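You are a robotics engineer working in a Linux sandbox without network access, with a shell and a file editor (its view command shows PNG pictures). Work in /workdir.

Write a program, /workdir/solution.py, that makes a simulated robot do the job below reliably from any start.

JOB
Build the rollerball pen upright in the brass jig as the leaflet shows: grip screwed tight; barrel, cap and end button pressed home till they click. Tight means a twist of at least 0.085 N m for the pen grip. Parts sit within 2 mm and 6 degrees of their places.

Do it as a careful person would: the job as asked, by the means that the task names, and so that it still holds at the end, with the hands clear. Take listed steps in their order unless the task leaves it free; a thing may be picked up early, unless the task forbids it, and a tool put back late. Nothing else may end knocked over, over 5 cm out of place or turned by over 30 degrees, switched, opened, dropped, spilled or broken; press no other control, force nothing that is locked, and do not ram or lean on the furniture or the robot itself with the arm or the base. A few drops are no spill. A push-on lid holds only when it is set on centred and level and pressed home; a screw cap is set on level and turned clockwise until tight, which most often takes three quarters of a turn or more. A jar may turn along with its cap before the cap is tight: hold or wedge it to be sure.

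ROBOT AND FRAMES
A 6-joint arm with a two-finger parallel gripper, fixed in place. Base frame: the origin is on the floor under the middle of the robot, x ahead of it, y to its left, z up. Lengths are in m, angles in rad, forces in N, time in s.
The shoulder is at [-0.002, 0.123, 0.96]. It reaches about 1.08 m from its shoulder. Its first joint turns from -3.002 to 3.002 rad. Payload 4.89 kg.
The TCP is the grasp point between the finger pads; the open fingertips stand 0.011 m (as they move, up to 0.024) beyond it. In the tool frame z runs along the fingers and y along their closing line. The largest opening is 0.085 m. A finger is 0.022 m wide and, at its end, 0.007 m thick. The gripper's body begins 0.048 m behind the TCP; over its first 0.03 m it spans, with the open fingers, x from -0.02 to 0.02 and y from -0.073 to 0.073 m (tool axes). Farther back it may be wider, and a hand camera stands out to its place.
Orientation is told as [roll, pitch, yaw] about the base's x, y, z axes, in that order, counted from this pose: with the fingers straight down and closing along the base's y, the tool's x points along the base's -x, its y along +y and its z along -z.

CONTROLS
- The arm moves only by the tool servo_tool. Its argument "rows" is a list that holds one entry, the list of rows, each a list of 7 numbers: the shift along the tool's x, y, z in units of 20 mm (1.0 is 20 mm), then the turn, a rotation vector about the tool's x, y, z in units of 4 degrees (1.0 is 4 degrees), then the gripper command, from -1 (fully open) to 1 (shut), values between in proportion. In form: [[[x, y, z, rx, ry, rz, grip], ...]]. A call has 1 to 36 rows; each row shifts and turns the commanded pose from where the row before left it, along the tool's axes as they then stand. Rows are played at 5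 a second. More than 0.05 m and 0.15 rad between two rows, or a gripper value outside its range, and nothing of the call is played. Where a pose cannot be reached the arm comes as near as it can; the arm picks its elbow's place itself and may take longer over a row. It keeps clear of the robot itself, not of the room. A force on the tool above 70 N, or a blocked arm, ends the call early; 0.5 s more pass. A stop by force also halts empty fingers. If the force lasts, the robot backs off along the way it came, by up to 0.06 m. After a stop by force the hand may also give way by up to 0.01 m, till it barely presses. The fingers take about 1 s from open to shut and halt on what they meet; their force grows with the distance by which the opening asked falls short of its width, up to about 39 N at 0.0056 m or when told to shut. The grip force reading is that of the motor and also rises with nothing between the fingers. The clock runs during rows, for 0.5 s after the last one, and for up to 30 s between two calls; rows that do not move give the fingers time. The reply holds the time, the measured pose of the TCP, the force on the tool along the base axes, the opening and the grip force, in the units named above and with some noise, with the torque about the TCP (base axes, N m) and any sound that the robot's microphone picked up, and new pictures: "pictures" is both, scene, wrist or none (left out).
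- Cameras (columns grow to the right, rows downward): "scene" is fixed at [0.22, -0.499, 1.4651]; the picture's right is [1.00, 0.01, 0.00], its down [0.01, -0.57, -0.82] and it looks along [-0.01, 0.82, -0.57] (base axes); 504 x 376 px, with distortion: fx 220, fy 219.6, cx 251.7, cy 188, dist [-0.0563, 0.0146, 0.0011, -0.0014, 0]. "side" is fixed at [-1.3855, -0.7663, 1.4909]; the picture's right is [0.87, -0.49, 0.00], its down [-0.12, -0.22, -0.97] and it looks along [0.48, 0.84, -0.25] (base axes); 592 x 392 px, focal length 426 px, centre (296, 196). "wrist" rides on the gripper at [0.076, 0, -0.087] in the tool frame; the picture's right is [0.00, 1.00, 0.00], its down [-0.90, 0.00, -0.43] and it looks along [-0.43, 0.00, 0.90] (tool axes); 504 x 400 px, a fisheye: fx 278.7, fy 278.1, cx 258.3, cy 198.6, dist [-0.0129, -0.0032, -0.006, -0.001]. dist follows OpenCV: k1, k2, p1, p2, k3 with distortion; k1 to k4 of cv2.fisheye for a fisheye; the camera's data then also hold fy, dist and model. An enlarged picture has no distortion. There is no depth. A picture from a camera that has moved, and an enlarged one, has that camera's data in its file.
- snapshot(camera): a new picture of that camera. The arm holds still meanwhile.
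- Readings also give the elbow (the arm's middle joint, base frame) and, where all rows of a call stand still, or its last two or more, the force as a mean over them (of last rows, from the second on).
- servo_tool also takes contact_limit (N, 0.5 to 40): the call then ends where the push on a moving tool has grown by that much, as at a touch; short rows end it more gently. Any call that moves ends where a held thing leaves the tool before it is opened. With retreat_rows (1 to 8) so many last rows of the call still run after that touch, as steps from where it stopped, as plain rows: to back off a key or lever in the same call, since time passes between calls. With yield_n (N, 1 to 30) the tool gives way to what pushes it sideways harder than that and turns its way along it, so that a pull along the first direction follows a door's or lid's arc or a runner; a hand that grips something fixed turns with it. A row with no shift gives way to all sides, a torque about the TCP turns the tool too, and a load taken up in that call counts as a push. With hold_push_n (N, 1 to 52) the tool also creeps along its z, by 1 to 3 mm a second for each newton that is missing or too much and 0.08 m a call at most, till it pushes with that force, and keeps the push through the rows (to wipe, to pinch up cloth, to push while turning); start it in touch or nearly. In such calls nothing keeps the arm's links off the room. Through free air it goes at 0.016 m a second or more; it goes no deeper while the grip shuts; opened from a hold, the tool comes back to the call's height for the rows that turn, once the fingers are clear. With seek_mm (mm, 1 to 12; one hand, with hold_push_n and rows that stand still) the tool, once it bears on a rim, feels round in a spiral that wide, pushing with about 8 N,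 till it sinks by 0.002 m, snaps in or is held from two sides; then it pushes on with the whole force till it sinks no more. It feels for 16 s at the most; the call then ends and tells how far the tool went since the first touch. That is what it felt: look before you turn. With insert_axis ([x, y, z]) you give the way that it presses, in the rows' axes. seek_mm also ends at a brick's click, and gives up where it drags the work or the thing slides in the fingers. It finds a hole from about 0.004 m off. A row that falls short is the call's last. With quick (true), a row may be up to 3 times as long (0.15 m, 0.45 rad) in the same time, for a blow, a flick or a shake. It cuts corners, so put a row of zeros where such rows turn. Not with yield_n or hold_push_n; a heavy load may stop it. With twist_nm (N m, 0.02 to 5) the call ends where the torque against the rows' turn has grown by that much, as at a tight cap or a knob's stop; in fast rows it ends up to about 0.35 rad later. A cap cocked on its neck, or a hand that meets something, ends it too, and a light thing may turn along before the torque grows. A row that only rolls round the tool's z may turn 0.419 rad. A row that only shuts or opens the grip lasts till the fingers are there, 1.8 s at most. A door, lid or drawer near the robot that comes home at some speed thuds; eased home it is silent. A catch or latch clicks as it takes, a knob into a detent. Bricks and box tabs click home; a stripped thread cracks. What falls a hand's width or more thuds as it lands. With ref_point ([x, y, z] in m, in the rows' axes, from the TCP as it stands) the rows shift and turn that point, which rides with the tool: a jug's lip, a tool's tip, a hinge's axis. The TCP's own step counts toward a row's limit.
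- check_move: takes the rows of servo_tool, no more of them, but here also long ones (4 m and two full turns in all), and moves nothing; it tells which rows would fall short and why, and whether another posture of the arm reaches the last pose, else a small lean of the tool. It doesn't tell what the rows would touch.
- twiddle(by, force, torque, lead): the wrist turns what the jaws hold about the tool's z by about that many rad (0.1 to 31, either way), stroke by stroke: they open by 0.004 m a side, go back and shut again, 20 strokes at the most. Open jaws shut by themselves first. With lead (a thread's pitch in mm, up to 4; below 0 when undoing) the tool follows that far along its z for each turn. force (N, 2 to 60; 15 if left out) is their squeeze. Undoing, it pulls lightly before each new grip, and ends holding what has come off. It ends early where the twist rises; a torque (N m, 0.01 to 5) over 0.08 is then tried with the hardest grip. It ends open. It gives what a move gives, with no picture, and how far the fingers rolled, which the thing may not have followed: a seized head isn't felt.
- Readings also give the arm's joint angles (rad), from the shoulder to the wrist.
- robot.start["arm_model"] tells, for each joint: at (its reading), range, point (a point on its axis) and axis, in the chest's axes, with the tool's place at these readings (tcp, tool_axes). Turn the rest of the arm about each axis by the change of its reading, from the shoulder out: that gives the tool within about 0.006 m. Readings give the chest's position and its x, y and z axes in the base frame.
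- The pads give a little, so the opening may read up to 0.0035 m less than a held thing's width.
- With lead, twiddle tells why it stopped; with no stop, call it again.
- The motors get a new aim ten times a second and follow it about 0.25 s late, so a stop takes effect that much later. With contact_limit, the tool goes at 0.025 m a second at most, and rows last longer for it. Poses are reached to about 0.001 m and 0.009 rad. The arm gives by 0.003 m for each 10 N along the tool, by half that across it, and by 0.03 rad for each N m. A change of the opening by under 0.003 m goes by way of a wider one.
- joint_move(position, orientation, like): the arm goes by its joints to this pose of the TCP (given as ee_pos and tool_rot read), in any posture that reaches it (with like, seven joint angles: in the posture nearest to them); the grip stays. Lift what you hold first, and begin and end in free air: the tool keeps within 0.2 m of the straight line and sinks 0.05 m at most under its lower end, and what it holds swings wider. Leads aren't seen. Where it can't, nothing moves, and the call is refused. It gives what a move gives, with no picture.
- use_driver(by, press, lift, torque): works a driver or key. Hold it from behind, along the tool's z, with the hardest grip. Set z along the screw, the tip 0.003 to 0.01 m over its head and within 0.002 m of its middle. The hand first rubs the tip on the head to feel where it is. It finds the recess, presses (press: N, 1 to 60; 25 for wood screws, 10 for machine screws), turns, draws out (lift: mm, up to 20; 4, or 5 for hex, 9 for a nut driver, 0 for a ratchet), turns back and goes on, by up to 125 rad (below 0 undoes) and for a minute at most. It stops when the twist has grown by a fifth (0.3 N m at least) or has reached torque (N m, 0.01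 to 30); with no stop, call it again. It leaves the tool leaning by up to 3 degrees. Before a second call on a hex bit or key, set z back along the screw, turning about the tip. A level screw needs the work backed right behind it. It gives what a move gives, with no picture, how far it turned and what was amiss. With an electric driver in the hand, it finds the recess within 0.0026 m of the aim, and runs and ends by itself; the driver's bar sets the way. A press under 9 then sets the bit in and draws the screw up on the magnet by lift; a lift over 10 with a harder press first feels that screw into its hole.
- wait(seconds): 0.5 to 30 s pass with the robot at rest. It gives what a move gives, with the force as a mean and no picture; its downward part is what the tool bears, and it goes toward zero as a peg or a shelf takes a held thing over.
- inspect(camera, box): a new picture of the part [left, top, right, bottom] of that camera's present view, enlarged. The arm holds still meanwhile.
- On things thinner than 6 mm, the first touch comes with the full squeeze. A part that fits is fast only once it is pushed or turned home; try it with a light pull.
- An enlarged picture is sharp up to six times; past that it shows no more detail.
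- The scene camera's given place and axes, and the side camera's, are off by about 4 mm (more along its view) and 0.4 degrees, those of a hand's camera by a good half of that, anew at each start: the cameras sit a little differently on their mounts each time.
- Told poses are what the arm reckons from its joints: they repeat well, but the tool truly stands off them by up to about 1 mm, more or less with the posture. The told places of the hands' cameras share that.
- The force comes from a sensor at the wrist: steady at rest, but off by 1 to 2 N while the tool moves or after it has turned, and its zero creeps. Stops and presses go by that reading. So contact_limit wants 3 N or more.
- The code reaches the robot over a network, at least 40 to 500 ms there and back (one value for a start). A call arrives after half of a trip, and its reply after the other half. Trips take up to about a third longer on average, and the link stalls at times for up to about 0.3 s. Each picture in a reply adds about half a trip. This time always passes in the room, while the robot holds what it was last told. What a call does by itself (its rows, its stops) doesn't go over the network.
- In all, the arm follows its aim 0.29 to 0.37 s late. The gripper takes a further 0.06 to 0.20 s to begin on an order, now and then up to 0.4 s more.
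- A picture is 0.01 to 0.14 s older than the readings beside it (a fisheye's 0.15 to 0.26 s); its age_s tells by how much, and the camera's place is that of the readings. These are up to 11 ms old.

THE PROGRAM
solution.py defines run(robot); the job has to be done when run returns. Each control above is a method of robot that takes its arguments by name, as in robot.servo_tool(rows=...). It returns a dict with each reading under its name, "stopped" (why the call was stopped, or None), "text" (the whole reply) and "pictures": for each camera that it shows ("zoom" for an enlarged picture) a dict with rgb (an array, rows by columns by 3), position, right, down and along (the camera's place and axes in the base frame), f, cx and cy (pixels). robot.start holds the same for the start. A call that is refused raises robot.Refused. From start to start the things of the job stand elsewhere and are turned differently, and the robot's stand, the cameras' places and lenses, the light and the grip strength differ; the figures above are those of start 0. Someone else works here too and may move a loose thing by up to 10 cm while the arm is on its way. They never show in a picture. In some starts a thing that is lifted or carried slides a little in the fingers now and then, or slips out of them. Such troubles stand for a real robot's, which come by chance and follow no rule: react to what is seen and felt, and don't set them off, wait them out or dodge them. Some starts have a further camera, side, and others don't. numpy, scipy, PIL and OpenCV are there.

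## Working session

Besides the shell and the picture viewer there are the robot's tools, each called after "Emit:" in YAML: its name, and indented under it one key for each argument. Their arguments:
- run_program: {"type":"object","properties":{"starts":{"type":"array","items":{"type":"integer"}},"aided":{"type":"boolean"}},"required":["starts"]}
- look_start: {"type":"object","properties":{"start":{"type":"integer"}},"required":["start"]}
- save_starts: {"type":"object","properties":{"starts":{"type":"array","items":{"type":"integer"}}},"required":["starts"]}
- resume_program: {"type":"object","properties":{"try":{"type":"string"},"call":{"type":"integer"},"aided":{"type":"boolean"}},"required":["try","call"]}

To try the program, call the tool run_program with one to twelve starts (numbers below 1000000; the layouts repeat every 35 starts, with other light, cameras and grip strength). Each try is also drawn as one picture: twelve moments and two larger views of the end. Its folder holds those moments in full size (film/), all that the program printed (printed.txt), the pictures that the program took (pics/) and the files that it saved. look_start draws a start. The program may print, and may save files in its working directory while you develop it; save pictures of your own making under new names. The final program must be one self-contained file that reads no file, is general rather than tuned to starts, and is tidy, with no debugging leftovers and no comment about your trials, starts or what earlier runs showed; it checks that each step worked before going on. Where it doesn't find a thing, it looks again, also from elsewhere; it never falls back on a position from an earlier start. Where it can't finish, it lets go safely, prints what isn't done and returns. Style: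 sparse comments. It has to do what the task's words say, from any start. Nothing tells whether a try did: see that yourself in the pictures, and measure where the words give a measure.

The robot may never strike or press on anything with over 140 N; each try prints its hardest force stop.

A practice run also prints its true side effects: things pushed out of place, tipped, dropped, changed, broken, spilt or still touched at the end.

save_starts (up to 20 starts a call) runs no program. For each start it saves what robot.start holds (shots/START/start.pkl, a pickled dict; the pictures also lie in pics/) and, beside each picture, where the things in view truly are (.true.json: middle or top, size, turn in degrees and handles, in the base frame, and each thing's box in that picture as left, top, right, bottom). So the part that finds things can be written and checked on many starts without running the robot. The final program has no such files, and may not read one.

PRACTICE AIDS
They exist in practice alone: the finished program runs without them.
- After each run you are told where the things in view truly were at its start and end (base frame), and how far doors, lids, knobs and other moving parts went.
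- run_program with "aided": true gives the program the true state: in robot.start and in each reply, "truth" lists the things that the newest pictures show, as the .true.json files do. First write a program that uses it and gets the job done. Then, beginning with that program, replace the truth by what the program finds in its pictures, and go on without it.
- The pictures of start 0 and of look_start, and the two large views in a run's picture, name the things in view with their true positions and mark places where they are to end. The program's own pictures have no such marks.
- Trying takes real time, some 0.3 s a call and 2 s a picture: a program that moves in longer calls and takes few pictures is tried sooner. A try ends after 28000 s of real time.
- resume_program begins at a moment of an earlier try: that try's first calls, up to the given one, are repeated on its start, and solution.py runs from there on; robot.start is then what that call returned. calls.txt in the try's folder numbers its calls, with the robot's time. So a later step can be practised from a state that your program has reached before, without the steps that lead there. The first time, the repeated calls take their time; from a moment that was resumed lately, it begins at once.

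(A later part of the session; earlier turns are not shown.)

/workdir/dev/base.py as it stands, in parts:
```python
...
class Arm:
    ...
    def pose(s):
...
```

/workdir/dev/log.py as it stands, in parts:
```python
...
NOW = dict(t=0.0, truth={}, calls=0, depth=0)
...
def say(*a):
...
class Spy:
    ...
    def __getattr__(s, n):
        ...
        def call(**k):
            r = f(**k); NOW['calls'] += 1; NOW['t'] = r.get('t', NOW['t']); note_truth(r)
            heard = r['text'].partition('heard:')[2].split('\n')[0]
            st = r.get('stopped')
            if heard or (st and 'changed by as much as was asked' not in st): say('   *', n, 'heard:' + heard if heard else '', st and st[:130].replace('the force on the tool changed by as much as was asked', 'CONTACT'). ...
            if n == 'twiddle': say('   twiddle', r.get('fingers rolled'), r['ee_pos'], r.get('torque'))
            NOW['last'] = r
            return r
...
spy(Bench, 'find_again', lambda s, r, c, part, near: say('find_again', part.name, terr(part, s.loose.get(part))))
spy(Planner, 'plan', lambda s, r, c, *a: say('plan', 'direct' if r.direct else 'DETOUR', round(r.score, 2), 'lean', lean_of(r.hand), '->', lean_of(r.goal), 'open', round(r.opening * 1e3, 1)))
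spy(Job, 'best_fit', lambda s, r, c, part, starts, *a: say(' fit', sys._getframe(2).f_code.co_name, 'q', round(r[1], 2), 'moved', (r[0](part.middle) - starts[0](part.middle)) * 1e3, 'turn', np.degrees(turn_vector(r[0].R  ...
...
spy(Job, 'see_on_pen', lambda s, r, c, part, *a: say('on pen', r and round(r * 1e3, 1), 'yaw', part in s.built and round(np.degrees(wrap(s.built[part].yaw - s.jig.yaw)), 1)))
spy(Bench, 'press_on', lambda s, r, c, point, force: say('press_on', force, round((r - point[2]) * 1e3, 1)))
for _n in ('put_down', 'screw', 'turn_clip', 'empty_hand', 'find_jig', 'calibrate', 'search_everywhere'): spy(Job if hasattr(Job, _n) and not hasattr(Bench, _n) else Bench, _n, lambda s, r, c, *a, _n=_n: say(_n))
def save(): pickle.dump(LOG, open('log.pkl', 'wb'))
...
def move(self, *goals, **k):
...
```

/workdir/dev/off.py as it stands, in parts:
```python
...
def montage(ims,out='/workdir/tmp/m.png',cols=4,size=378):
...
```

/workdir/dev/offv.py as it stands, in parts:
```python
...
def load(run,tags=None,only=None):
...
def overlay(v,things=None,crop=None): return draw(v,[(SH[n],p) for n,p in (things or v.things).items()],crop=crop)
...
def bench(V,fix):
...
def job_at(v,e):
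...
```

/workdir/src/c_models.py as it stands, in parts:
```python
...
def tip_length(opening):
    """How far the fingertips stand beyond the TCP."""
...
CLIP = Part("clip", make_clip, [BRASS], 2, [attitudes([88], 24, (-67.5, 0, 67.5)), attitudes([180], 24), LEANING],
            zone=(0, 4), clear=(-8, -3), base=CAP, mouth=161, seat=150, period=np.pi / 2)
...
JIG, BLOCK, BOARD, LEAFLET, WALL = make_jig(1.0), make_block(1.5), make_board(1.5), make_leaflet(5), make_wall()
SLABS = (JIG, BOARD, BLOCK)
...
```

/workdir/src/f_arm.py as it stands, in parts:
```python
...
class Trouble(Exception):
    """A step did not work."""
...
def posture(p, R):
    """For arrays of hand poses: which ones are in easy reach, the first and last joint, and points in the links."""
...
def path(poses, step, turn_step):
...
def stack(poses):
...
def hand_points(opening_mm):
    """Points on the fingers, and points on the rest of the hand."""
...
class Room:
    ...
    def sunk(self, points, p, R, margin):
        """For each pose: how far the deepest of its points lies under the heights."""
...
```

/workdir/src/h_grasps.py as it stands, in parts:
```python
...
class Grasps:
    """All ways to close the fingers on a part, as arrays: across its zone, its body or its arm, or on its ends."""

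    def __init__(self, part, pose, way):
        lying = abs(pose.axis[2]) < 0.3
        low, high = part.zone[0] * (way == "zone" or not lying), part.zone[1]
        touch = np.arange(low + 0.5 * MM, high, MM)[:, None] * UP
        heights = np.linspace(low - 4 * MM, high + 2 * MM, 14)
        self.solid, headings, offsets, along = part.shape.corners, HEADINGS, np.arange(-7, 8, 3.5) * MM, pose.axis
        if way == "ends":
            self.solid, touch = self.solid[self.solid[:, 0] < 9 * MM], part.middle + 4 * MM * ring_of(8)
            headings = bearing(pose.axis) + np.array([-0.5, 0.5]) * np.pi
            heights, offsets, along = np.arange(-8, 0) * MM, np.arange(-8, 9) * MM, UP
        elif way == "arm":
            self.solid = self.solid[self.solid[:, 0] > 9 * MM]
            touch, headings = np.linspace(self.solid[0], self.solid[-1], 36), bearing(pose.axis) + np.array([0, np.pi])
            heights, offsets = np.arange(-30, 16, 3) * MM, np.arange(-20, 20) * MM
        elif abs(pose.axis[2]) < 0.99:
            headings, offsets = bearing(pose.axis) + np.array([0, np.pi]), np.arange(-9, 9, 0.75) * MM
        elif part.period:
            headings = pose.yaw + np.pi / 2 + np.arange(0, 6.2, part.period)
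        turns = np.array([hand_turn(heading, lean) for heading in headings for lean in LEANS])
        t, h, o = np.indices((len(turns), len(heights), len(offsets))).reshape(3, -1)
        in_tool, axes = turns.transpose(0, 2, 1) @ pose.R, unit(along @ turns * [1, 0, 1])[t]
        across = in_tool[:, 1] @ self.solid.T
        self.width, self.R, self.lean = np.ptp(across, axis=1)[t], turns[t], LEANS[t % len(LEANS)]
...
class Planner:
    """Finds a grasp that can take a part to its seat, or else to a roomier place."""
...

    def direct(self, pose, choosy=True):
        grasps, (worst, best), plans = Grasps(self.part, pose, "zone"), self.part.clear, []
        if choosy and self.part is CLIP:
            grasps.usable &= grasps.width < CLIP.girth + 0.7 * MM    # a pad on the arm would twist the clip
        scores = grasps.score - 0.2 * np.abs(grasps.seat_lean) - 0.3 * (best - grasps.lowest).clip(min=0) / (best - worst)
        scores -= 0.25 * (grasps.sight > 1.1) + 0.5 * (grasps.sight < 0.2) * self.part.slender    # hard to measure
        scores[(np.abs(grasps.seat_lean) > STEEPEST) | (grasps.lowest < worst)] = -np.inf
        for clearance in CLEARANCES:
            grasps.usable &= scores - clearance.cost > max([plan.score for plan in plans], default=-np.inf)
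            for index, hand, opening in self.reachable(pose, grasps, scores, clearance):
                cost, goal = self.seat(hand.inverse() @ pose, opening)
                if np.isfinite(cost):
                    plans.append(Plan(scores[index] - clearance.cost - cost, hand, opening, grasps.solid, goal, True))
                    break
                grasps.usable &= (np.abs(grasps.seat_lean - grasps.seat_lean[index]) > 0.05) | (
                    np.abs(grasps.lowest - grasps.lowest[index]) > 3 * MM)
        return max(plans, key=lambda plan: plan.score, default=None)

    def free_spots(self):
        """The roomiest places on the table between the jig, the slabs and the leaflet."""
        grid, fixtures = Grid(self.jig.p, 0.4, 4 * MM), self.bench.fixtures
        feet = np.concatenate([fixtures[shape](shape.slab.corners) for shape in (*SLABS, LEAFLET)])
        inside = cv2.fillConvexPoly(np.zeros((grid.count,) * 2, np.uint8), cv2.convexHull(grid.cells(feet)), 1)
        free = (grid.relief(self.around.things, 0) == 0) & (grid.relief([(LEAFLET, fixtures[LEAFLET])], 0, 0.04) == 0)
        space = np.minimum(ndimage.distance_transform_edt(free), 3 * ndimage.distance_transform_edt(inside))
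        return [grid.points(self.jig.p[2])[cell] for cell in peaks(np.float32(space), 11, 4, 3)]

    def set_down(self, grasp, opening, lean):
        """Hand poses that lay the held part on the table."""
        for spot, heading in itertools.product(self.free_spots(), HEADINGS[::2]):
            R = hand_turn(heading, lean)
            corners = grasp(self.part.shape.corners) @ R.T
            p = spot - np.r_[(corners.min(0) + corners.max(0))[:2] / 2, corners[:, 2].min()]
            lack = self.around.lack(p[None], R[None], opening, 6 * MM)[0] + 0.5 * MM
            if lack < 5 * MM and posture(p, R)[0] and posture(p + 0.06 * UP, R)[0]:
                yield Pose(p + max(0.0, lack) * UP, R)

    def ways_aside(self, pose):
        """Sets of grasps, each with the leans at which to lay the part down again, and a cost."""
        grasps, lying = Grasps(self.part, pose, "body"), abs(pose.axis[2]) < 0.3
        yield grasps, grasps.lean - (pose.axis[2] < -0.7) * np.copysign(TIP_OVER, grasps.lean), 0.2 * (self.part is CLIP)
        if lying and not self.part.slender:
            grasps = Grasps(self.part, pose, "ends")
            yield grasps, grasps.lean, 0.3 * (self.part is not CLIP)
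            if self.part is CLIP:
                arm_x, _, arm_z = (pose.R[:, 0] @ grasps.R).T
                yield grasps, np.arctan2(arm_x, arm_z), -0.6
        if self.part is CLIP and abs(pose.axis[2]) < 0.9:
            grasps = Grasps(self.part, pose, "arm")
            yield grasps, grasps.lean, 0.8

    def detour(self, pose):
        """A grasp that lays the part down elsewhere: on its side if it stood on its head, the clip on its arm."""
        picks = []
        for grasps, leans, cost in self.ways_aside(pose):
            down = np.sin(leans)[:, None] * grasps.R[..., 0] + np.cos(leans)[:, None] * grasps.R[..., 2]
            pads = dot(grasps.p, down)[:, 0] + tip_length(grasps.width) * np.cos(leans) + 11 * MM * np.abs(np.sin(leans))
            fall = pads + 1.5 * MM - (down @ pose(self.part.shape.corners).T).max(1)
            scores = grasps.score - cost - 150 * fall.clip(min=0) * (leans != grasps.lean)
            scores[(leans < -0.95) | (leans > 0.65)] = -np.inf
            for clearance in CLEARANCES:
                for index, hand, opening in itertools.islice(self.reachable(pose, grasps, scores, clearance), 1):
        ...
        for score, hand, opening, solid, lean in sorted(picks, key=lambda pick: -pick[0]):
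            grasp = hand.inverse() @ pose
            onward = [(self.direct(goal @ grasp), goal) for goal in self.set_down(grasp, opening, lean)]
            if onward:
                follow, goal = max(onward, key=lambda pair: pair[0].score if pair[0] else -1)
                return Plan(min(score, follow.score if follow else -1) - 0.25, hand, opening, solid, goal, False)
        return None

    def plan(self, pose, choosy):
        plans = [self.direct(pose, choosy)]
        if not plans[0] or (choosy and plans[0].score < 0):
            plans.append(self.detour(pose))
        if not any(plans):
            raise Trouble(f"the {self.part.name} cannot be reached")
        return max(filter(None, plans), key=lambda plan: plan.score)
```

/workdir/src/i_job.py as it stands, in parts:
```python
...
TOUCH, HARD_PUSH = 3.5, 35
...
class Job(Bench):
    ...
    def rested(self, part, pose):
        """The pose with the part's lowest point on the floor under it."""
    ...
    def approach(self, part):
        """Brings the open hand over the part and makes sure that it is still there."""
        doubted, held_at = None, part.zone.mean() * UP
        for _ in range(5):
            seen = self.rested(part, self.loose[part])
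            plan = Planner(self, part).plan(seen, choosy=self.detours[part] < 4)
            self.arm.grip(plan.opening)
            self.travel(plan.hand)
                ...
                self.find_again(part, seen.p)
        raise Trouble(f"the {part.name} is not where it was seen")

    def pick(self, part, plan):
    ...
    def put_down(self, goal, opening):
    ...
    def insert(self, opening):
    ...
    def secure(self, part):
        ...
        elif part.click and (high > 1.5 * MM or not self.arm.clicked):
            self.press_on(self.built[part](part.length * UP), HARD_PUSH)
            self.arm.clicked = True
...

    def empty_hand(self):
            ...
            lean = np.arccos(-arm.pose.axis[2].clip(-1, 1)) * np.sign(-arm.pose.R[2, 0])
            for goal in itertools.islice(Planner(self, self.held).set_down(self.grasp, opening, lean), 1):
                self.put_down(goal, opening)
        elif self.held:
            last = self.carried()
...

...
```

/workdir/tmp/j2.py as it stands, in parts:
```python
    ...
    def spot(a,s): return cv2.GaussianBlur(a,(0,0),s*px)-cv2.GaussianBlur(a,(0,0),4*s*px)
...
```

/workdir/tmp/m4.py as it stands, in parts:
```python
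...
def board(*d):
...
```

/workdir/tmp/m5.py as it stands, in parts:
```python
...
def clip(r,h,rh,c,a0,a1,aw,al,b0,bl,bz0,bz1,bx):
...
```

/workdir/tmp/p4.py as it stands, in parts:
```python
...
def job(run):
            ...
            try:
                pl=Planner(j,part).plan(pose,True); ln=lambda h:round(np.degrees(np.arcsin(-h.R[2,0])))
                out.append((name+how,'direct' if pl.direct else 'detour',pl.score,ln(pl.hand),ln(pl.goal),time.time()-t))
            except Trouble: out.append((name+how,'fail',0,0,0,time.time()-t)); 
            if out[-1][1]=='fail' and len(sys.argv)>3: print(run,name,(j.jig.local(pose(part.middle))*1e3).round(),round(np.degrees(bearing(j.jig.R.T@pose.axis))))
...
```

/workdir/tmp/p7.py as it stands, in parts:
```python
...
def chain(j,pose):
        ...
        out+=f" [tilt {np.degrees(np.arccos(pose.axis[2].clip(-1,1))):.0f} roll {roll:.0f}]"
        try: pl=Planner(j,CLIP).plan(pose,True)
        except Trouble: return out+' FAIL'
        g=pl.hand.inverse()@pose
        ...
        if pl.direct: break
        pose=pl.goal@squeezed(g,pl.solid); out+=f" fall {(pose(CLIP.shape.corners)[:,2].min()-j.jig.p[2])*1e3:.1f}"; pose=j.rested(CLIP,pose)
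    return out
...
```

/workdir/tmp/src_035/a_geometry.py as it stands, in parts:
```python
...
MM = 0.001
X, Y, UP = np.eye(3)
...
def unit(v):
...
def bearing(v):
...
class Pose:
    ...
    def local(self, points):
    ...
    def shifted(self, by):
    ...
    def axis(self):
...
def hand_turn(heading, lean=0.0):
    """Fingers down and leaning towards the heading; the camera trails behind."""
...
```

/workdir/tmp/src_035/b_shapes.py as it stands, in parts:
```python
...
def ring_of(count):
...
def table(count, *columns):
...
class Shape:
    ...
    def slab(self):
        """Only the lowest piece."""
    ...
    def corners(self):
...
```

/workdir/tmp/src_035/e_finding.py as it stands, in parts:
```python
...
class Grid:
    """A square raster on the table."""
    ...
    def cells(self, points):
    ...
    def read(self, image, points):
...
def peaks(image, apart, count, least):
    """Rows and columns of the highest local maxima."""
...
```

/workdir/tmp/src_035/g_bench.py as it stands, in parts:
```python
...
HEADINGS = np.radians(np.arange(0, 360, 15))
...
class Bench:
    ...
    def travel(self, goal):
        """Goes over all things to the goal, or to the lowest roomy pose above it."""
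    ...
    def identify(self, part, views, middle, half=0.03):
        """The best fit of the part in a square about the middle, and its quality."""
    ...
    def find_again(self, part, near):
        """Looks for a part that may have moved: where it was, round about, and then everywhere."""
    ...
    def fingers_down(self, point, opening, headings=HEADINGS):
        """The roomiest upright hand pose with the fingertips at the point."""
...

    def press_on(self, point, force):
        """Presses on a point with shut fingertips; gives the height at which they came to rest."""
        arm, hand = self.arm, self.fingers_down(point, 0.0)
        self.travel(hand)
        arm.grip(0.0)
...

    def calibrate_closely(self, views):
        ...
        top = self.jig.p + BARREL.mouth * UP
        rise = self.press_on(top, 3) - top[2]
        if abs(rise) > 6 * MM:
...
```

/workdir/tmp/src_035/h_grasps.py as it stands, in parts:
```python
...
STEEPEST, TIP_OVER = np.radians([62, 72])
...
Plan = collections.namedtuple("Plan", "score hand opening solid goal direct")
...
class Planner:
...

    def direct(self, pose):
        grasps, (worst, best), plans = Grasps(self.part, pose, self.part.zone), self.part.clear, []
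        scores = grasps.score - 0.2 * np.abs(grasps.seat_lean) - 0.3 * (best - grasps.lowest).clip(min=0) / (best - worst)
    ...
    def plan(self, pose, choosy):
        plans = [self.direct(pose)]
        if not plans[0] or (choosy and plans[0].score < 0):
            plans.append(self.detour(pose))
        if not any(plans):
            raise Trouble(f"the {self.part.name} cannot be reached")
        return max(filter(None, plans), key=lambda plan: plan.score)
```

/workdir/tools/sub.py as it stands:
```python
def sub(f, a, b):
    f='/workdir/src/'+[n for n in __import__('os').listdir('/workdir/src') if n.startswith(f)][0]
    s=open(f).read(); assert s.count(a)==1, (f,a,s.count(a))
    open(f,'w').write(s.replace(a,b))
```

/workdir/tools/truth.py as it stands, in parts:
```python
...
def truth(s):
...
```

```bash
cd /workdir; cat > tmp/e1.py <<'EOF'
exec(open('/workdir/tools/sub.py').read())
sub('h', '''across its zone, its body or its arm, or on its ends."""''', '''across its zone or its body, or on its ends."""''')
sub('h', '''        elif way == "arm":
            self.solid = self.solid[self.solid[:, 0] > 9 * MM]
            touch, headings = np.linspace(self.solid[0], self.solid[-1], 36), bearing(pose.axis) + np.array([0, np.pi])
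            heights, offsets = np.arange(-30, 16, 3) * MM, np.arange(-20, 20) * MM
''', '')
sub('h', '''        if self.part is CLIP and abs(pose.axis[2]) < 0.9:
            grasps = Grasps(self.part, pose, "arm")
            yield grasps, grasps.lean, 0.8
''', '')
sub('h', '''    def direct(self, pose, choosy=True):
''', '''    def direct(self, pose):
''')
sub('h', '''        if choosy and self.part is CLIP:
            grasps.usable &= grasps.width < CLIP.girth + 0.7 * MM    # a pad on the arm would twist the clip
''', '')
sub('h', '''        scores[(np.abs(grasps.seat_lean) > STEEPEST)''', '''        scores -= 0.7 * (self.part is CLIP) * (grasps.width > CLIP.girth + 0.7 * MM)    # a pad on its arm twists it
        scores[(np.abs(grasps.seat_lean) > STEEPEST)''')
sub('h', '''        plans = [self.direct(pose, choosy)]
        if not plans[0] or (choosy and plans[0].score < 0):
            plans.append(self.detour(pose))
        if not any(plans):
            raise Trouble(f"the {self.part.name} cannot be reached")
        return max(filter(None, plans), key=lambda plan: plan.score)''',
'''        plans = [self.direct(pose)]
        if not plans[0] or (choosy and plans[0].score < 0):
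            plans.append(self.detour(pose))
        return max(filter(None, plans), key=lambda plan: plan.score, default=None)

    def drag(self, pose):
        """A hand pose with the shut fingertips on the part, and the level stroke that brings it to more room."""
        points, strokes = pose(self.part.rough.skin[:, :3]), 0.03 * ring_of(16)
        middle, placed = points.mean(0), points + strokes[:, None]
        cost = sum((self.around.heights(placed, margin * MM) > points[:, 2].min() + 3 * MM).mean(1) for margin in (1, 9, 30))
        cost += 10 * np.linalg.norm(middle + strokes[:, None] - self.free_spots(), axis=2).min(1)
        stroke = strokes[cost.argmin()]
        top = points[np.argmax(points[:, 2] - 0.05 * np.linalg.norm(points - middle, axis=1))] + tip_length(0.0) * UP
        p, R = stack([Pose(top + by * unit(stroke), hand_turn(heading)) for by in (0, 3 * MM, 6 * MM) for heading in HEADINGS])
        easy, _, roll, _ = posture(p, R)
        lack = np.max([self.around.lack(p + share * stroke, R, 0.0, 1.5 * MM) for share in (0, 0.5, 1)], 0)
        best = np.argmin(lack.clip(min=-2 * MM) + 0.2 * np.linalg.norm(p - top, axis=1) + 0.2 * MM * np.abs(roll) + ~easy)
        if lack[best] > 0 or not easy[best]:
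            raise Trouble(f"the {self.part.name} cannot be reached")
        return Pose(p[best], R[best]), stroke''')
sub('h', '''        """The roomiest places on the table between the jig, the slabs and the leaflet."""
        grid, fixtures = Grid(self.jig.p, 0.4, 4 * MM), self.bench.fixtures
        feet = np.concatenate([fixtures[shape](shape.slab.corners) for shape in (*SLABS, LEAFLET)])
        inside = cv2.fillConvexPoly(np.zeros((grid.count,) * 2, np.uint8), cv2.convexHull(grid.cells(feet)), 1)
        free = (grid.relief(self.around.things, 0) == 0) & (grid.relief([(LEAFLET, fixtures[LEAFLET])], 0, 0.04) == 0)
        space = np.minimum(ndimage.distance_transform_edt(free), 3 * ndimage.distance_transform_edt(inside))
        return [grid.points(self.jig.p[2])[cell] for cell in peaks(np.float32(space), 11, 4, 3)]
''', '''        """The roomiest places on the table between the slabs and the leaflet, and on the peg board."""
        grid, fixtures, spots = Grid(self.jig.p, 0.4, 4 * MM), self.bench.fixtures, []
        relief = grid.relief(self.around.things, self.jig.p[2]) + grid.relief([(LEAFLET, fixtures[LEAFLET])], 0, 0.04)
        for shapes, floor, weight in (((*SLABS, LEAFLET), 0, 3), ([BOARD], BOARD.slab.corners[:, 2].max(), 1)):
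            feet = np.concatenate([fixtures[shape](shape.slab.corners) for shape in shapes])
            inside = cv2.fillConvexPoly(np.zeros(relief.shape, np.uint8), cv2.convexHull(grid.cells(feet)), 1)
            free = relief < self.jig.p[2] + floor + 2 * MM
            space = np.minimum(ndimage.distance_transform_edt(free), weight * ndimage.distance_transform_edt(inside))
            spots += [grid.points(relief)[cell] for cell in peaks(np.float32(space), 11, 3, 3)]
        return spots
''')
sub('h', '''        """Hand poses that lay the held part on the table."""''', '''        """Hand poses that lay the held part down, each with how far the part would fall."""''')
sub('h', '''            corners = grasp(self.part.shape.corners) @ R.T
            p = spot - np.r_[(corners.min(0) + corners.max(0))[:2] / 2, corners[:, 2].min()]
            lack = self.around.lack(p[None], R[None], opening, 6 * MM)[0] + 0.5 * MM
            if lack < 5 * MM and posture(p, R)[0] and posture(p + 0.06 * UP, R)[0]:
                yield Pose(p + max(0.0, lack) * UP, R)
''', '''            points = grasp(self.part.rough.skin[:, :3]) @ R.T
            p = spot - np.r_[(points.min(0) + points.max(0))[:2] / 2, points[:, 2].min()]
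            fall = max(0.0, self.around.lack(p[None], R[None], opening, 6 * MM)[0] + 0.5 * MM)
            room = self.around.heights(points + p, 4 * MM).max() < spot[2] + 2 * MM
            if room and fall < 5 * MM and posture(p, R)[0] and posture(p + 0.06 * UP, R)[0]:
                yield Pose(p + fall * UP, R), fall
''')
sub('h', '''            onward = [(self.direct(goal @ grasp), goal) for goal in self.set_down(grasp, opening, lean)]
            if onward:
                follow, goal = max(onward, key=lambda pair: pair[0].score if pair[0] else -1)
                return Plan(min(score, follow.score if follow else -1) - 0.25, hand, opening, solid, goal, False)
''', '''            onward = []
            for goal, fall in self.set_down(grasp, opening, lean):
                follow = self.direct(goal.shifted(-fall * UP) @ grasp)
                onward.append(((follow.score if follow else np.random.uniform(-1.1, -1)) - 80 * fall, goal))
            if onward:
                prospect, goal = max(onward, key=lambda pair: pair[0])
                return Plan(min(score, prospect) - 0.25, hand, opening, solid, goal, False)
''')
sub('i', '''            for goal in itertools.islice(Planner(self, self.held).set_down(self.grasp, opening, lean), 1):
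                self.put_down(goal, opening)
''', '''            for goal, _ in sorted(Planner(self, self.held).set_down(self.grasp, opening, lean), key=lambda way: way[1])[:1]:
                self.put_down(goal, opening)
''')
sub('i', '''        doubted, held_at = None, part.zone.mean() * UP
        for _ in range(5):
            seen = self.rested(part, self.loose[part])
            plan = Planner(self, part).plan(seen, choosy=self.detours[part] < 4)
''', '''        doubted, stuck, held_at = None, False, part.zone.mean() * UP
        for _ in range(7):
            seen = self.rested(part, self.loose[part])
            plan = Planner(self, part).plan(seen, choosy=self.detours[part] < 3)
            if not plan:
                if stuck:
                    self.drag(*Planner(self, part).drag(seen))
                self.find_again(part, seen.p)
                stuck = True
                continue
''')
sub('i', '''        raise Trouble(f"the {part.name} is not where it was seen")
''', '''        raise Trouble(f"the {part.name} cannot be taken where it was seen")

    def drag(self, hand, stroke):
        self.press_on(hand, TOUCH)
        self.arm.move(self.arm.aim.shifted(stroke), step=3 * MM)
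        self.travel(self.arm.aim)
''')
sub('g', '''    def press_on(self, point, force):
        """Presses on a point with shut fingertips; gives the height at which they came to rest."""
        arm, hand = self.arm, self.fingers_down(point, 0.0)
''', '''    def press_on(self, hand, force):
        """Presses with shut fingertips on what they meet at this pose; gives the height at which they rest."""
        arm = self.arm
''')
sub('g', "self.press_on(top, 3)", "self.press_on(self.fingers_down(top, 0.0), 3)")
sub('i', "self.press_on(self.built[part](part.length * UP), HARD_PUSH)", "self.press_on(self.fingers_down(self.built[part](part.length * UP), 0.0), HARD_PUSH)")
EOF
python3 tmp/e1.py
python3 - <<'EOF'
s=open('/workdir/dev/log.py').read()
s=s.replace("lambda s, r, c, point, force: say('press_on', force, round((r - point[2]) * 1e3, 1))","lambda s, r, c, hand, force: say('press_on', force, round((r - hand.p[2] + tip_length(0.0)) * 1e3, 1))")
s=s.replace("lambda s, r, c, *a: say('plan', 'direct'","lambda s, r, c, *a: say('plan NONE RAISED') if not r else say('plan', 'direct'")
s=s.replace("('put_down', 'screw',","('put_down', 'drag', 'screw',")
s=s.replace("            r = f(**k); NOW['calls'] += 1;","            if NOW['calls'] > 1400: raise RuntimeError('call cap')\n            r = f(**k); NOW['calls'] += 1;")
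open('/workdir/dev/log.py','w').write(s)
s=open('/workdir/tmp/p7.py').read()
s=s.replace("""        try: pl=Planner(j,CLIP).plan(pose,True)
        except Trouble: return out+' FAIL'""","""        pl=Planner(j,CLIP).plan(pose,k<3)
        if not pl: return out+' FAIL drag '+str(Planner(j,CLIP).drag(pose)[1]*1e3)""").replace("fall {(pose(CLIP.shape.corners)[:,2].min()-j.jig.p[2])*1e3:.1f}","z {(pose(CLIP.shape.corners)[:,2].min()-j.jig.p[2])*1e3:.1f}")
open('/workdir/tmp/p7.py','w').write(s)
s=open('/workdir/tmp/p4.py').read()
s=s.replace("pl=Planner(j,part).plan(pose,True); ln=","pl=Planner(j,part).plan(pose,True)\n                if not pl: Planner(j,part).drag(pose); out.append((name+how,'drag',0,0,0,time.time()-t)); continue\n                ln=")
open('/workdir/tmp/p4.py','w').write(s)
EOF
export OMP_NUM_THREADS=1 OPENBLAS_NUM_THREADS=1; time python3 tmp/p7.py '027*,028*,030*,035*' | grep -v '^0'
```

```text
multiprocessing.pool.RemoteTraceback: 
"""
Traceback (most recent call last):
  File "/workdir/tmp/p7.py", line 19, in job
    j=job_at(V[0],ev['clip']); out=f"{run[4:]} L{int(run.split('start')[1])%35}"+chain(j,j.rested(CLIP,j.loose[CLIP]))
                                                                                 ~~~~~^^^^^^^^^^^^^^^^^^^^^^^^^^^^^^^^
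  File "/workdir/tmp/p7.py", line 10, in chain
    if not pl: return out+' FAIL drag '+str(Planner(j,CLIP).drag(pose)[1]*1e3)
                                            ~~~~~~~~~~~~~~~~~~~~^^^^^^
  File "/workdir/src/h_grasps.py", line 193, in drag
    raise Trouble(f"the {self.part.name} cannot be reached")
Trouble: the clip cannot be reached
"""

The above exception was the direct cause of the following exception:

Traceback (most recent call last):
  File "/workdir/tmp/p7.py", line 23, in <module>
    with Pool(2) as P: print('\n'.join(P.map(job,done_runs(*sys.argv[1].split(',')))))
                                       ~~~~~^^^^^^^^^^^^^^^^^^^^^^^^^^^^^^^^^^^^^^^^
Trouble: the clip cannot be reached

real	0m40.949s
user	1m9.584s
sys	0m7.161s
```

```bash
cd /workdir; python3 - <<'EOF'
s=open('/workdir/tmp/p7.py').read()
s=s.replace("""        if not pl: return out+' FAIL drag '+str(Planner(j,CLIP).drag(pose)[1]*1e3)""","""        if not pl:
            try: return out+' FAIL drag '+str(Planner(j,CLIP).drag(pose)[1]*1e3)
            except Trouble: return out+' FAIL nodrag'""")
open('/workdir/tmp/p7.py','w').write(s)
EOF
export OMP_NUM_THREADS=1 OPENBLAS_NUM_THREADS=1; time python3 tmp/p7.py '027*,028*,030*,035*' | grep -v '^0'
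```

```text
start1 L1 [tilt 36 roll -158] direct 0.68 -27>9 w17 (0.1s)
start22 L22 [tilt 87 roll -67] D -0.59 0>0 w5 (3.1s) z 17.9 [tilt 90 roll -67] D 0.04 18>-49 w4 (2.8s) z 18.0 [tilt 90 roll 0] direct 0.29 45>-45 w17 (0.1s)
start30 L30 [tilt 88 roll -69] D 0.09 18>-51 w4 (3.0s) z 18.5 [tilt 90 roll 0] direct 0.31 45>-45 w17 (0.1s)
start7 L7 [tilt 86 roll 67] D 0.17 18>-49 w5 (2.6s) z 18.9 [tilt 90 roll -0] direct 0.38 45>-45 w17 (0.1s)
start140 L0 [tilt 87 roll 64] D -0.77 18>18 w20 (6.0s) z -0.2 [tilt 87 roll 64] D 0.05 18>-46 w5 (2.5s) z 18.9 [tilt 90 roll -0] direct 0.25 45>-45 w17 (0.1s)
start142 L2 [tilt 47 roll -98] direct -0.06 45>-2 w20 (4.7s)
start145 L5 [tilt 86 roll 69] D 0.10 18>-51 w5 (2.5s) z 18.8 [tilt 90 roll -0] direct 0.30 45>-45 w17 (0.1s)
start152 L12 [tilt 86 roll 71] D 0.06 18>-53 w5 (2.6s) z 18.7 [tilt 90 roll -0] direct 0.26 45>-45 w17 (0.1s)
start154 L14 [tilt 89 roll 55] D 0.07 18>-37 w4 (2.8s) z 18.5 [tilt 90 roll -0] direct 0.28 45>-45 w17 (0.1s)
start160 L20 [tilt 88 roll 71] D 0.10 18>-53 w5 (2.8s) z 18.5 [tilt 90 roll -0] direct 0.31 45>-45 w17 (0.1s)
start172 L32 [tilt 89 roll 58] D 0.07 9>-49 w4 (1.9s) z 18.4 [tilt 90 roll -0] direct 0.30 45>-45 w17 (0.1s)
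start144 L4 [tilt 87 roll 66] D 0.07 18>-48 w5 (2.2s) z 18.7 [tilt 90 roll -0] direct 0.28 45>-45 w17 (0.1s)
start148 L8 [tilt 91 roll 54] D 0.05 0>-54 w4 (1.5s) z 18.0 [tilt 90 roll -0] direct 0.31 45>-45 w17 (0.1s)
start149 L9 [tilt 87 roll 67] direct -0.35 45>-42 w20 (3.2s)
start152 L12 [tilt 86 roll 70] D 0.07 18>-52 w5 (3.5s) z 18.8 [tilt 90 roll -0] direct 0.27 45>-45 w17 (0.1s)
start164 L24 [tilt 86 roll 70] D 0.07 18>-52 w5 (2.2s) z 18.7 [tilt 90 roll -0] direct 0.28 45>-45 w17 (0.1s)
start166 L26 [tilt 87 roll 69] D -0.57 9>9 w20 (4.3s) z 17.9 [tilt 87 roll 69] D -0.08 18>-51 w5 (2.5s) z 0.6 [tilt 90 roll -0] direct 0.16 -54>36 w17 (0.1s)
start167 L27 [tilt 64 roll -87] FAIL nodrag
start144 L4 [tilt 87 roll 66] D 0.07 18>-48 w5 (2.4s) z 18.7 [tilt 90 roll -0] direct 0.28 45>-45 w17 (0.1s)
start146 L6 [tilt 88 roll 66] D 0.07 18>-48 w4 (1.5s) z 18.5 [tilt 90 roll -0] direct 0.28 45>-45 w17 (0.1s)
start150 L10 [tilt 86 roll 66] D 0.09 18>-48 w5 (2.9s) z 18.9 [tilt 90 roll -0] direct 0.29 45>-45 w17 (0.1s)
start151 L11 [tilt 86 roll 55] D 0.11 18>-37 w5 (4.9s) z 19.2 [tilt 90 roll -0] direct 0.31 45>-45 w17 (0.1s)
start153 L13 [tilt 86 roll 65] D 0.09 18>-47 w5 (2.2s) z 18.9 [tilt 90 roll -0] direct 0.29 45>-45 w17 (0.1s)
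start156 L16 [tilt 87 roll 68] D 0.11 18>-50 w5 (2.7s) z 18.6 [tilt 90 roll -0] direct 0.32 45>-45 w17 (0.1s)
start157 L17 [tilt 87 roll 67] D -0.66 0>0 w5 (5.5s) z 17.9 [tilt 90 roll 67] D -0.01 18>-49 w4 (2.9s) z 18.0 [tilt 90 roll 0] direct 0.24 45>-45 w17 (0.1s)
hung [tilt 96 roll 156] FAIL nodrag
real	0m46.481s
user	1m21.060s
sys	0m7.065s
```

```bash
cd /workdir; cat > tmp/p9.py <<'EOF'
exec(open('/workdir/dev/off.py').read()); exec(open('/workdir/dev/offv.py').read())
V,D=load('035_start157',only=[84,85]); j=job_at(V[0],D['log'][84]); pose=j.identify(CLIP,V,np.array([.5,.228,.908]))[0]; print(pose.p); pose=j.rested(CLIP,pose); print(pose.p)
print(V[0].truth['pocket clip'])
b=j.fixtures[BOARD]; pts=b.local(pose(CLIP.rough.skin[:,:3]))*1e3; print(pts.min(0),pts.max(0), b.local(pose([[0,0,0],[.01,0,-.034]]))*1e3)
self=Planner(j,CLIP)
points, strokes = pose(self.part.rough.skin[:, :3]), 0.03 * ring_of(16)
middle, placed = points.mean(0), points + strokes[:, None]
cost = sum((self.around.heights(placed, margin * MM) > points[:, 2].min() + 3 * MM).mean(1) for margin in (1, 9, 30))
cost += 10 * np.linalg.norm(middle + strokes[:, None] - self.free_spots(), axis=2).min(1)
print(cost, strokes[cost.argmin()]@b.R)
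top = points[np.argmax(points[:, 2] - 0.05 * np.linalg.norm(points - middle, axis=1))]; print(b.local(top)*1e3)
montage([overlay(v,{**v.things,'clip':pose}) for v in V],cols=2,size=500)
EOF
python3 tmp/p9.py
```

```text
[0.5  0.23 0.91]
[0.5  0.23 0.91]
{'name': 'pocket clip', 'centre': [0.492, 0.239, 0.911], 'size': [0.02, 0.018, 0.038], 'yaw': 26.0, 'tilt': 95, 'foot_top_z': [0.897, 0.925], 'call': 323}
[-1.57 44.32  0.1 ] [33.01 74.39 22.77] [[24.63 66.36  9.05]
 [-0.63 44.92 21.64]]
[1.4  1.47 1.97 2.28 3.18 3.54 3.44 3.4  3.43 3.51 3.54 3.34 2.48 2.05 1.61 1.4 ] [0.01 0.03 0.  ]
[ 1.17 45.76 22.77]
```

View /workdir/tmp/m.png

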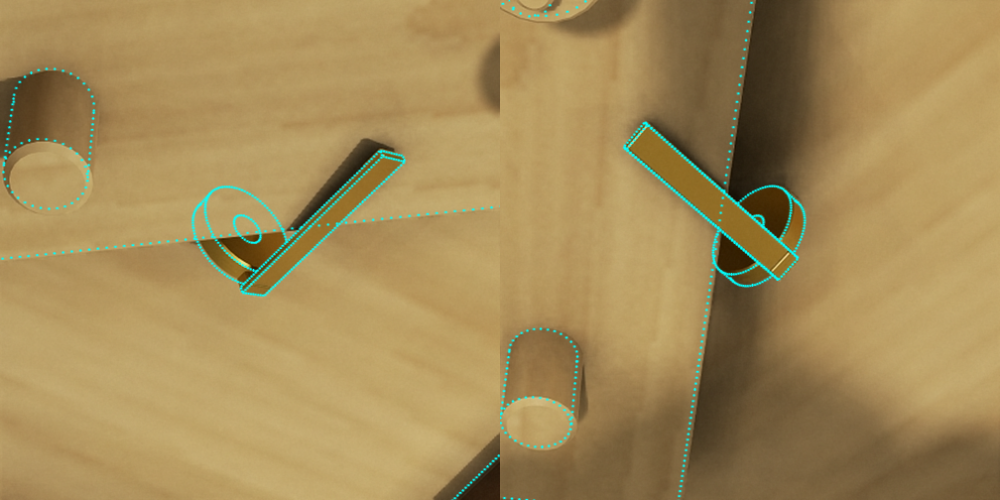

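```bash
cd /workdir; cat >> tmp/p9.py <<'EOF'
stroke = strokes[cost.argmin()]
top = points[np.argmax(points[:, 2] - 0.3 * np.linalg.norm(points - middle, axis=1))]; print(b.local(top)*1e3); top=top+tip_length(0.)*UP
p, R = stack([Pose(top + by * unit(stroke), hand_turn(heading)) for by in (0,) for heading in HEADINGS])
print(posture(p,R)[0]*1); print(np.array([self.around.lack(p + share * stroke, R, 0.0, 1.5 * MM) for share in (0, 0.5, 1)])*1e3)
print({p.name:(b.local(q.p)*1e3).round() for p,q in j.built.items()})
EOF
python3 tmp/p9.py | tail -9
```

```text
 [-0.63 44.92 21.64]]
[1.4  1.47 1.97 2.28 3.18 3.54 3.44 3.4  3.43 3.51 3.54 3.34 2.48 2.05 1.61 1.4 ] [0.01 0.03 0.  ]
[ 1.17 45.76 22.77]
[18.24 62.3  20.32]
[1 1 1 1 1 1 1 1 1 1 1 1 0 0 1 1 1 1 1 1 1 1 1 1]
[[42.79 42.79 42.79 42.79 42.79 42.79 42.79 42.79 42.79 42.79 42.79 42.79 42.79 42.79 42.79 42.79 42.79 42.79 42.79 42.79 42.79 42.79 42.79 42.79]
 [42.79 42.79 42.79 42.79 42.79 42.79 42.79 42.79 42.79 42.79 42.79 42.79 42.79 42.79 42.79 42.79 42.79 42.79 42.79 42.79 42.79 42.79 42.79 42.79]
 [42.79 42.79 42.79 42.79 42.79 42.79 42.79 42.79 42.79 42.79 42.79 42.79 42.79 42.79 42.79 42.79 42.79 42.79 42.79 42.79 42.79 42.79 42.79 42.79]]
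{'barrel': array([-51., 182.,  12.]), 'refill': array([-51., 182.,  16.]), 'trim ring': array([-51., 182., 100.]), 'grip': array([-51., 182., 104.]), 'cap': array([-51., 182., 104.])}
```

```bash
cd /workdir; cat >> tmp/p9.py <<'EOF'
f,bd=hand_points(0); A=self.around
print(A.sunk(f,p,R,1.5*MM)[:3], A.sunk(bd,p,R,5.5*MM)[:3], p[0], A.floor, f[:,2].max())
links=posture(p,R)[3]; print(links[0], A.heights(links,.07)[0])
print([(type(s), q.p) for s,q in A.things if s not in j.fixtures], list(p.name for p in j.loose))
EOF
python3 tmp/p9.py | tail -12
```

```text
 [42.79 42.79 42.79 42.79 42.79 42.79 42.79 42.79 42.79 42.79 42.79 42.79 42.79 42.79 42.79 42.79 42.79 42.79 42.79 42.79 42.79 42.79 42.79 42.79]
 [42.79 42.79 42.79 42.79 42.79 42.79 42.79 42.79 42.79 42.79 42.79 42.79 42.79 42.79 42.79 42.79 42.79 42.79 42.79 42.79 42.79 42.79 42.79 42.79]]
{'barrel': array([-51., 182.,  12.]), 'refill': array([-51., 182.,  16.]), 'trim ring': array([-51., 182., 100.]), 'grip': array([-51., 182., 104.]), 'cap': array([-51., 182., 104.])}
[-0. -0. -0.] [-0.06 -0.06 -0.06] [0.5  0.24 0.94] 0.8987106340197785 0.024889366317441083
[[0.43 0.08 1.19]
 [0.5  0.24 1.19]
 [0.4  0.21 1.19]
 [0.42 0.14 1.19]
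 [0.38 0.07 1.22]
 [0.33 0.06 1.25]
 [0.26 0.05 1.28]] [1.17 0.96 0.93 0.92 0.9  0.9  0.9 ]
[(<class '__main__.Shape'>, array([0.59, 0.46, 0.9 ])), (<class '__main__.Shape'>, array([0.63, 0.29, 0.91])), (<class '__main__.Shape'>, array([0.63, 0.29, 0.91])), (<class '__main__.Shape'>, array([0.63, 0.29, 1.  ])), (<class '__main__.Shape'>, array([0.63, 0.29, 1.  ])), (<class '__main__.Shape'>, array([0.63, 0.29, 1.  ]))] ['end button']
```

```bash
cd /workdir; cat > tmp/t1.py <<'EOF'
import sys,glob,json,collections,numpy as np
sys.path.insert(0,'/workdir/tools')
from truth import truth
import os
rows=collections.defaultdict(list)
for d in sorted(glob.glob('/workdir/shots/*')):
    s=int(os.path.basename(d)); T=truth(s)
    L=[t for n,t in T.items() if 'leaflet' in n or 'stand' in n]
    J=[t for n,t in T.items() if 'jig' in n]
    if not J: continue
    j=np.array(J[0]['centre']); yaw=np.radians(-135); R=np.array([[np.cos(yaw),np.sin(yaw)],[-np.sin(yaw),np.cos(yaw)]])
    for n,t in T.items(): rows[n].append((*(R@(np.array(t['centre'])-j)[:2]), t.get('foot_top_z',[0,0])[1]-0.9, *t.get('size',[0,0,0])))
for n,r in rows.items():
    r=np.array(r)*1e3; print(n,len(r),r.min(0).round(),r.max(0).round())
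EOF
python3 tmp/t1.py
```

```text
(no output)
```

```bash
cd /workdir; cat tools/truth.py; ls shots | head -40 | tr '\n' ' '; python3 -c "
import sys; sys.path.insert(0,'tools')
from truth import truth
for n,t in truth(0).items(): print(n,t)
"
```

```text
import pickle,json,glob,os,numpy as np
def truth(s):
    th={}; f='/workdir/tmp/truth.pkl'
    if os.path.exists(f): th.update(pickle.load(open(f,'rb')).get(s%35,{}))
    for f in glob.glob(f'/workdir/shots/{s%35}/pics/*.true.json'):
        for t in json.load(open(f))['things']: th[t['name']]=t
    if 'trim ring' not in th and 'ink refill' in th and 'pen barrel' in th:
        a,b=th['ink refill'],th['pen barrel']; th['trim ring']=dict(a,centre=[*(np.add(a['centre'],b['centre'])[:2]/2),.94])
    return th
if __name__=='__main__':
    out={}
    for f in glob.glob('/workdir/runs/02[23]*/log.pkl'):
        s=int(f.split('start')[1].split('/')[0]); out.setdefault(s%35,{}).update(pickle.load(open(f,'rb'))['truth'])
    pickle.dump(out,open('/workdir/tmp/truth.pkl','wb'))
0 1 10 11 12 13 14 15 16 17 18 19 2 20 21 22 23 24 25 26 27 28 29 3 30 31 32 33 34 4 5 6 7 8 9 ink refill {'name': 'ink refill', 'centre': [0.136, 0.838, 0.967], 'size': [0.006, 0.006, 0.123], 'yaw': -68.0, 'tilt': 0, 'foot_top_z': [0.906, 1.029]}
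pocket clip {'name': 'pocket clip', 'centre': [0.272, 0.606, 0.926], 'size': [0.02, 0.018, 0.038], 'yaw': 84.0, 'tilt': 90, 'foot_top_z': [0.913, 0.939]}
pen barrel {'name': 'pen barrel', 'centre': [0.092, 0.949, 0.955], 'size': [0.014, 0.016, 0.098], 'yaw': -68.0, 'tilt': 0, 'foot_top_z': [0.906, 1.004], 'box': [238, 120, 241, 132]}
pen grip {'name': 'pen grip', 'centre': [0.256, 0.827, 0.927], 'size': [0.014, 0.014, 0.03], 'yaw': -74.0, 'tilt': 0, 'foot_top_z': [0.912, 0.942]}
pen cap {'name': 'pen cap', 'centre': [0.126, 0.695, 0.928], 'size': [0.018, 0.018, 0.057], 'yaw': 4.0, 'tilt': 0, 'foot_top_z': [0.9, 0.957], 'box': [241, 142, 244, 151]}
end button {'name': 'end button', 'centre': [0.335, 0.588, 0.907], 'size': [0.016, 0.016, 0.014], 'yaw': 104.0, 'tilt': 0, 'foot_top_z': [0.9, 0.914]}
trim ring {'name': 'trim ring', 'centre': [0.114, 0.893, 0.94], 'size': [0.018, 0.018, 0.004], 'yaw': -68.0, 'tilt': 0, 'foot_top_z': [0.938, 0.942]}
leaflet {'name': 'leaflet', 'centre': [0.444, 0.836, 1.033], 'size': [0.42, 0.193, 0.265], 'yaw': -88.0, 'tilt': 0, 'foot_top_z': [0.9, 1.165]}
peg board {'name': 'peg board', 'centre': [0.244, 0.608, 0.934], 'size': [0.18, 0.12, 0.069], 'yaw': -89.0, 'tilt': 0, 'foot_top_z': [0.9, 0.969]}
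pen parts block {'name': 'pen parts block', 'centre': [0.114, 0.893, 0.922], 'size': [0.18, 0.06, 0.044], 'yaw': -68.0, 'tilt': 0, 'foot_top_z': [0.9, 0.944]}
top drawer {'name': 'top drawer', 'centre': [0.225, 0.8, 0.779], 'handles': [[-0.006, 0.8, 0.795]], 'moves': 'slides', 'axis': [-1.0, 0.0, 0.0], 'now': 0.0, 'shut_open': [0.0, 0.475]}
```

View /workdir/start0/pics/000_scene.png

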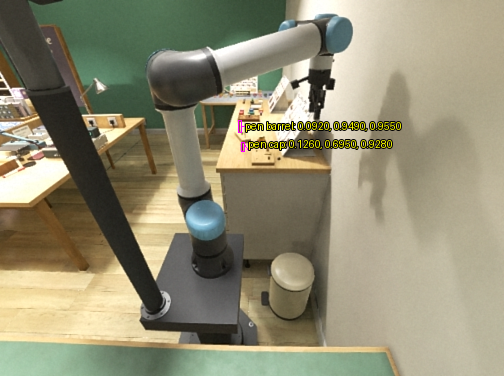

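```bash
cd /workdir; cat > tmp/t2.py <<'EOF'
import sys,glob,json,collections,numpy as np,cv2
sys.path.insert(0,'/workdir/tools')
from truth import truth
names=collections.Counter()
for s in range(35):
    T=truth(s); L=T.get('leaflet')
    for n in T: names[n]+=1
    if not L: print(s,'no leaflet'); continue
    yaw=np.radians(L['yaw']); R=np.array([[np.cos(yaw),np.sin(yaw)],[-np.sin(yaw),np.cos(yaw)]])
    print(s,(R@(np.array([0.06,0])-L['centre'][:2])*1e3).round(),end='; ')
print(names)
ims=[cv2.resize(cv2.imread(glob.glob(f'/workdir/shots/{s}/pics/*scene.png')[0]),(378,282),interpolation=cv2.INTER_AREA) for s in (1,3,7,12,17,21,25,29,30,31,33,34)]
cv2.imwrite('/workdir/tmp/m.png',np.vstack([np.hstack(ims[i:i+4]) for i in (0,4,8)]))
EOF
python3 tmp/t2.py
```

```text
0 [ 822. -413.]; 1 [ 568. -584.]; 2 no leaflet
3 [ 709. -289.]; 4 [ 596. -414.]; 5 [ 490. -487.]; 6 no leaflet
7 [ -84. -894.]; 8 no leaflet
9 no leaflet
10 no leaflet
11 [ 668. -459.]; 12 no leaflet
13 no leaflet
14 no leaflet
15 [ 626. -401.]; 16 no leaflet
17 no leaflet
18 no leaflet
19 no leaflet
20 no leaflet
21 no leaflet
22 [ 654. -536.]; 23 no leaflet
24 no leaflet
25 no leaflet
26 no leaflet
27 [ 650. -345.]; 28 [ 630. -463.]; 29 no leaflet
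30 no leaflet
31 no leaflet
32 [ 583. -475.]; 33 no leaflet
34 [ 403. -632.]; Counter({'ink refill': 35, 'pocket clip': 35, 'pen barrel': 35, 'pen cap': 35, 'trim ring': 35, 'pen grip': 34, 'end button': 33, 'peg board': 29, 'leaflet': 13, 'pen parts block': 7, 'top drawer': 5, 'stamp case lid': 1})
```

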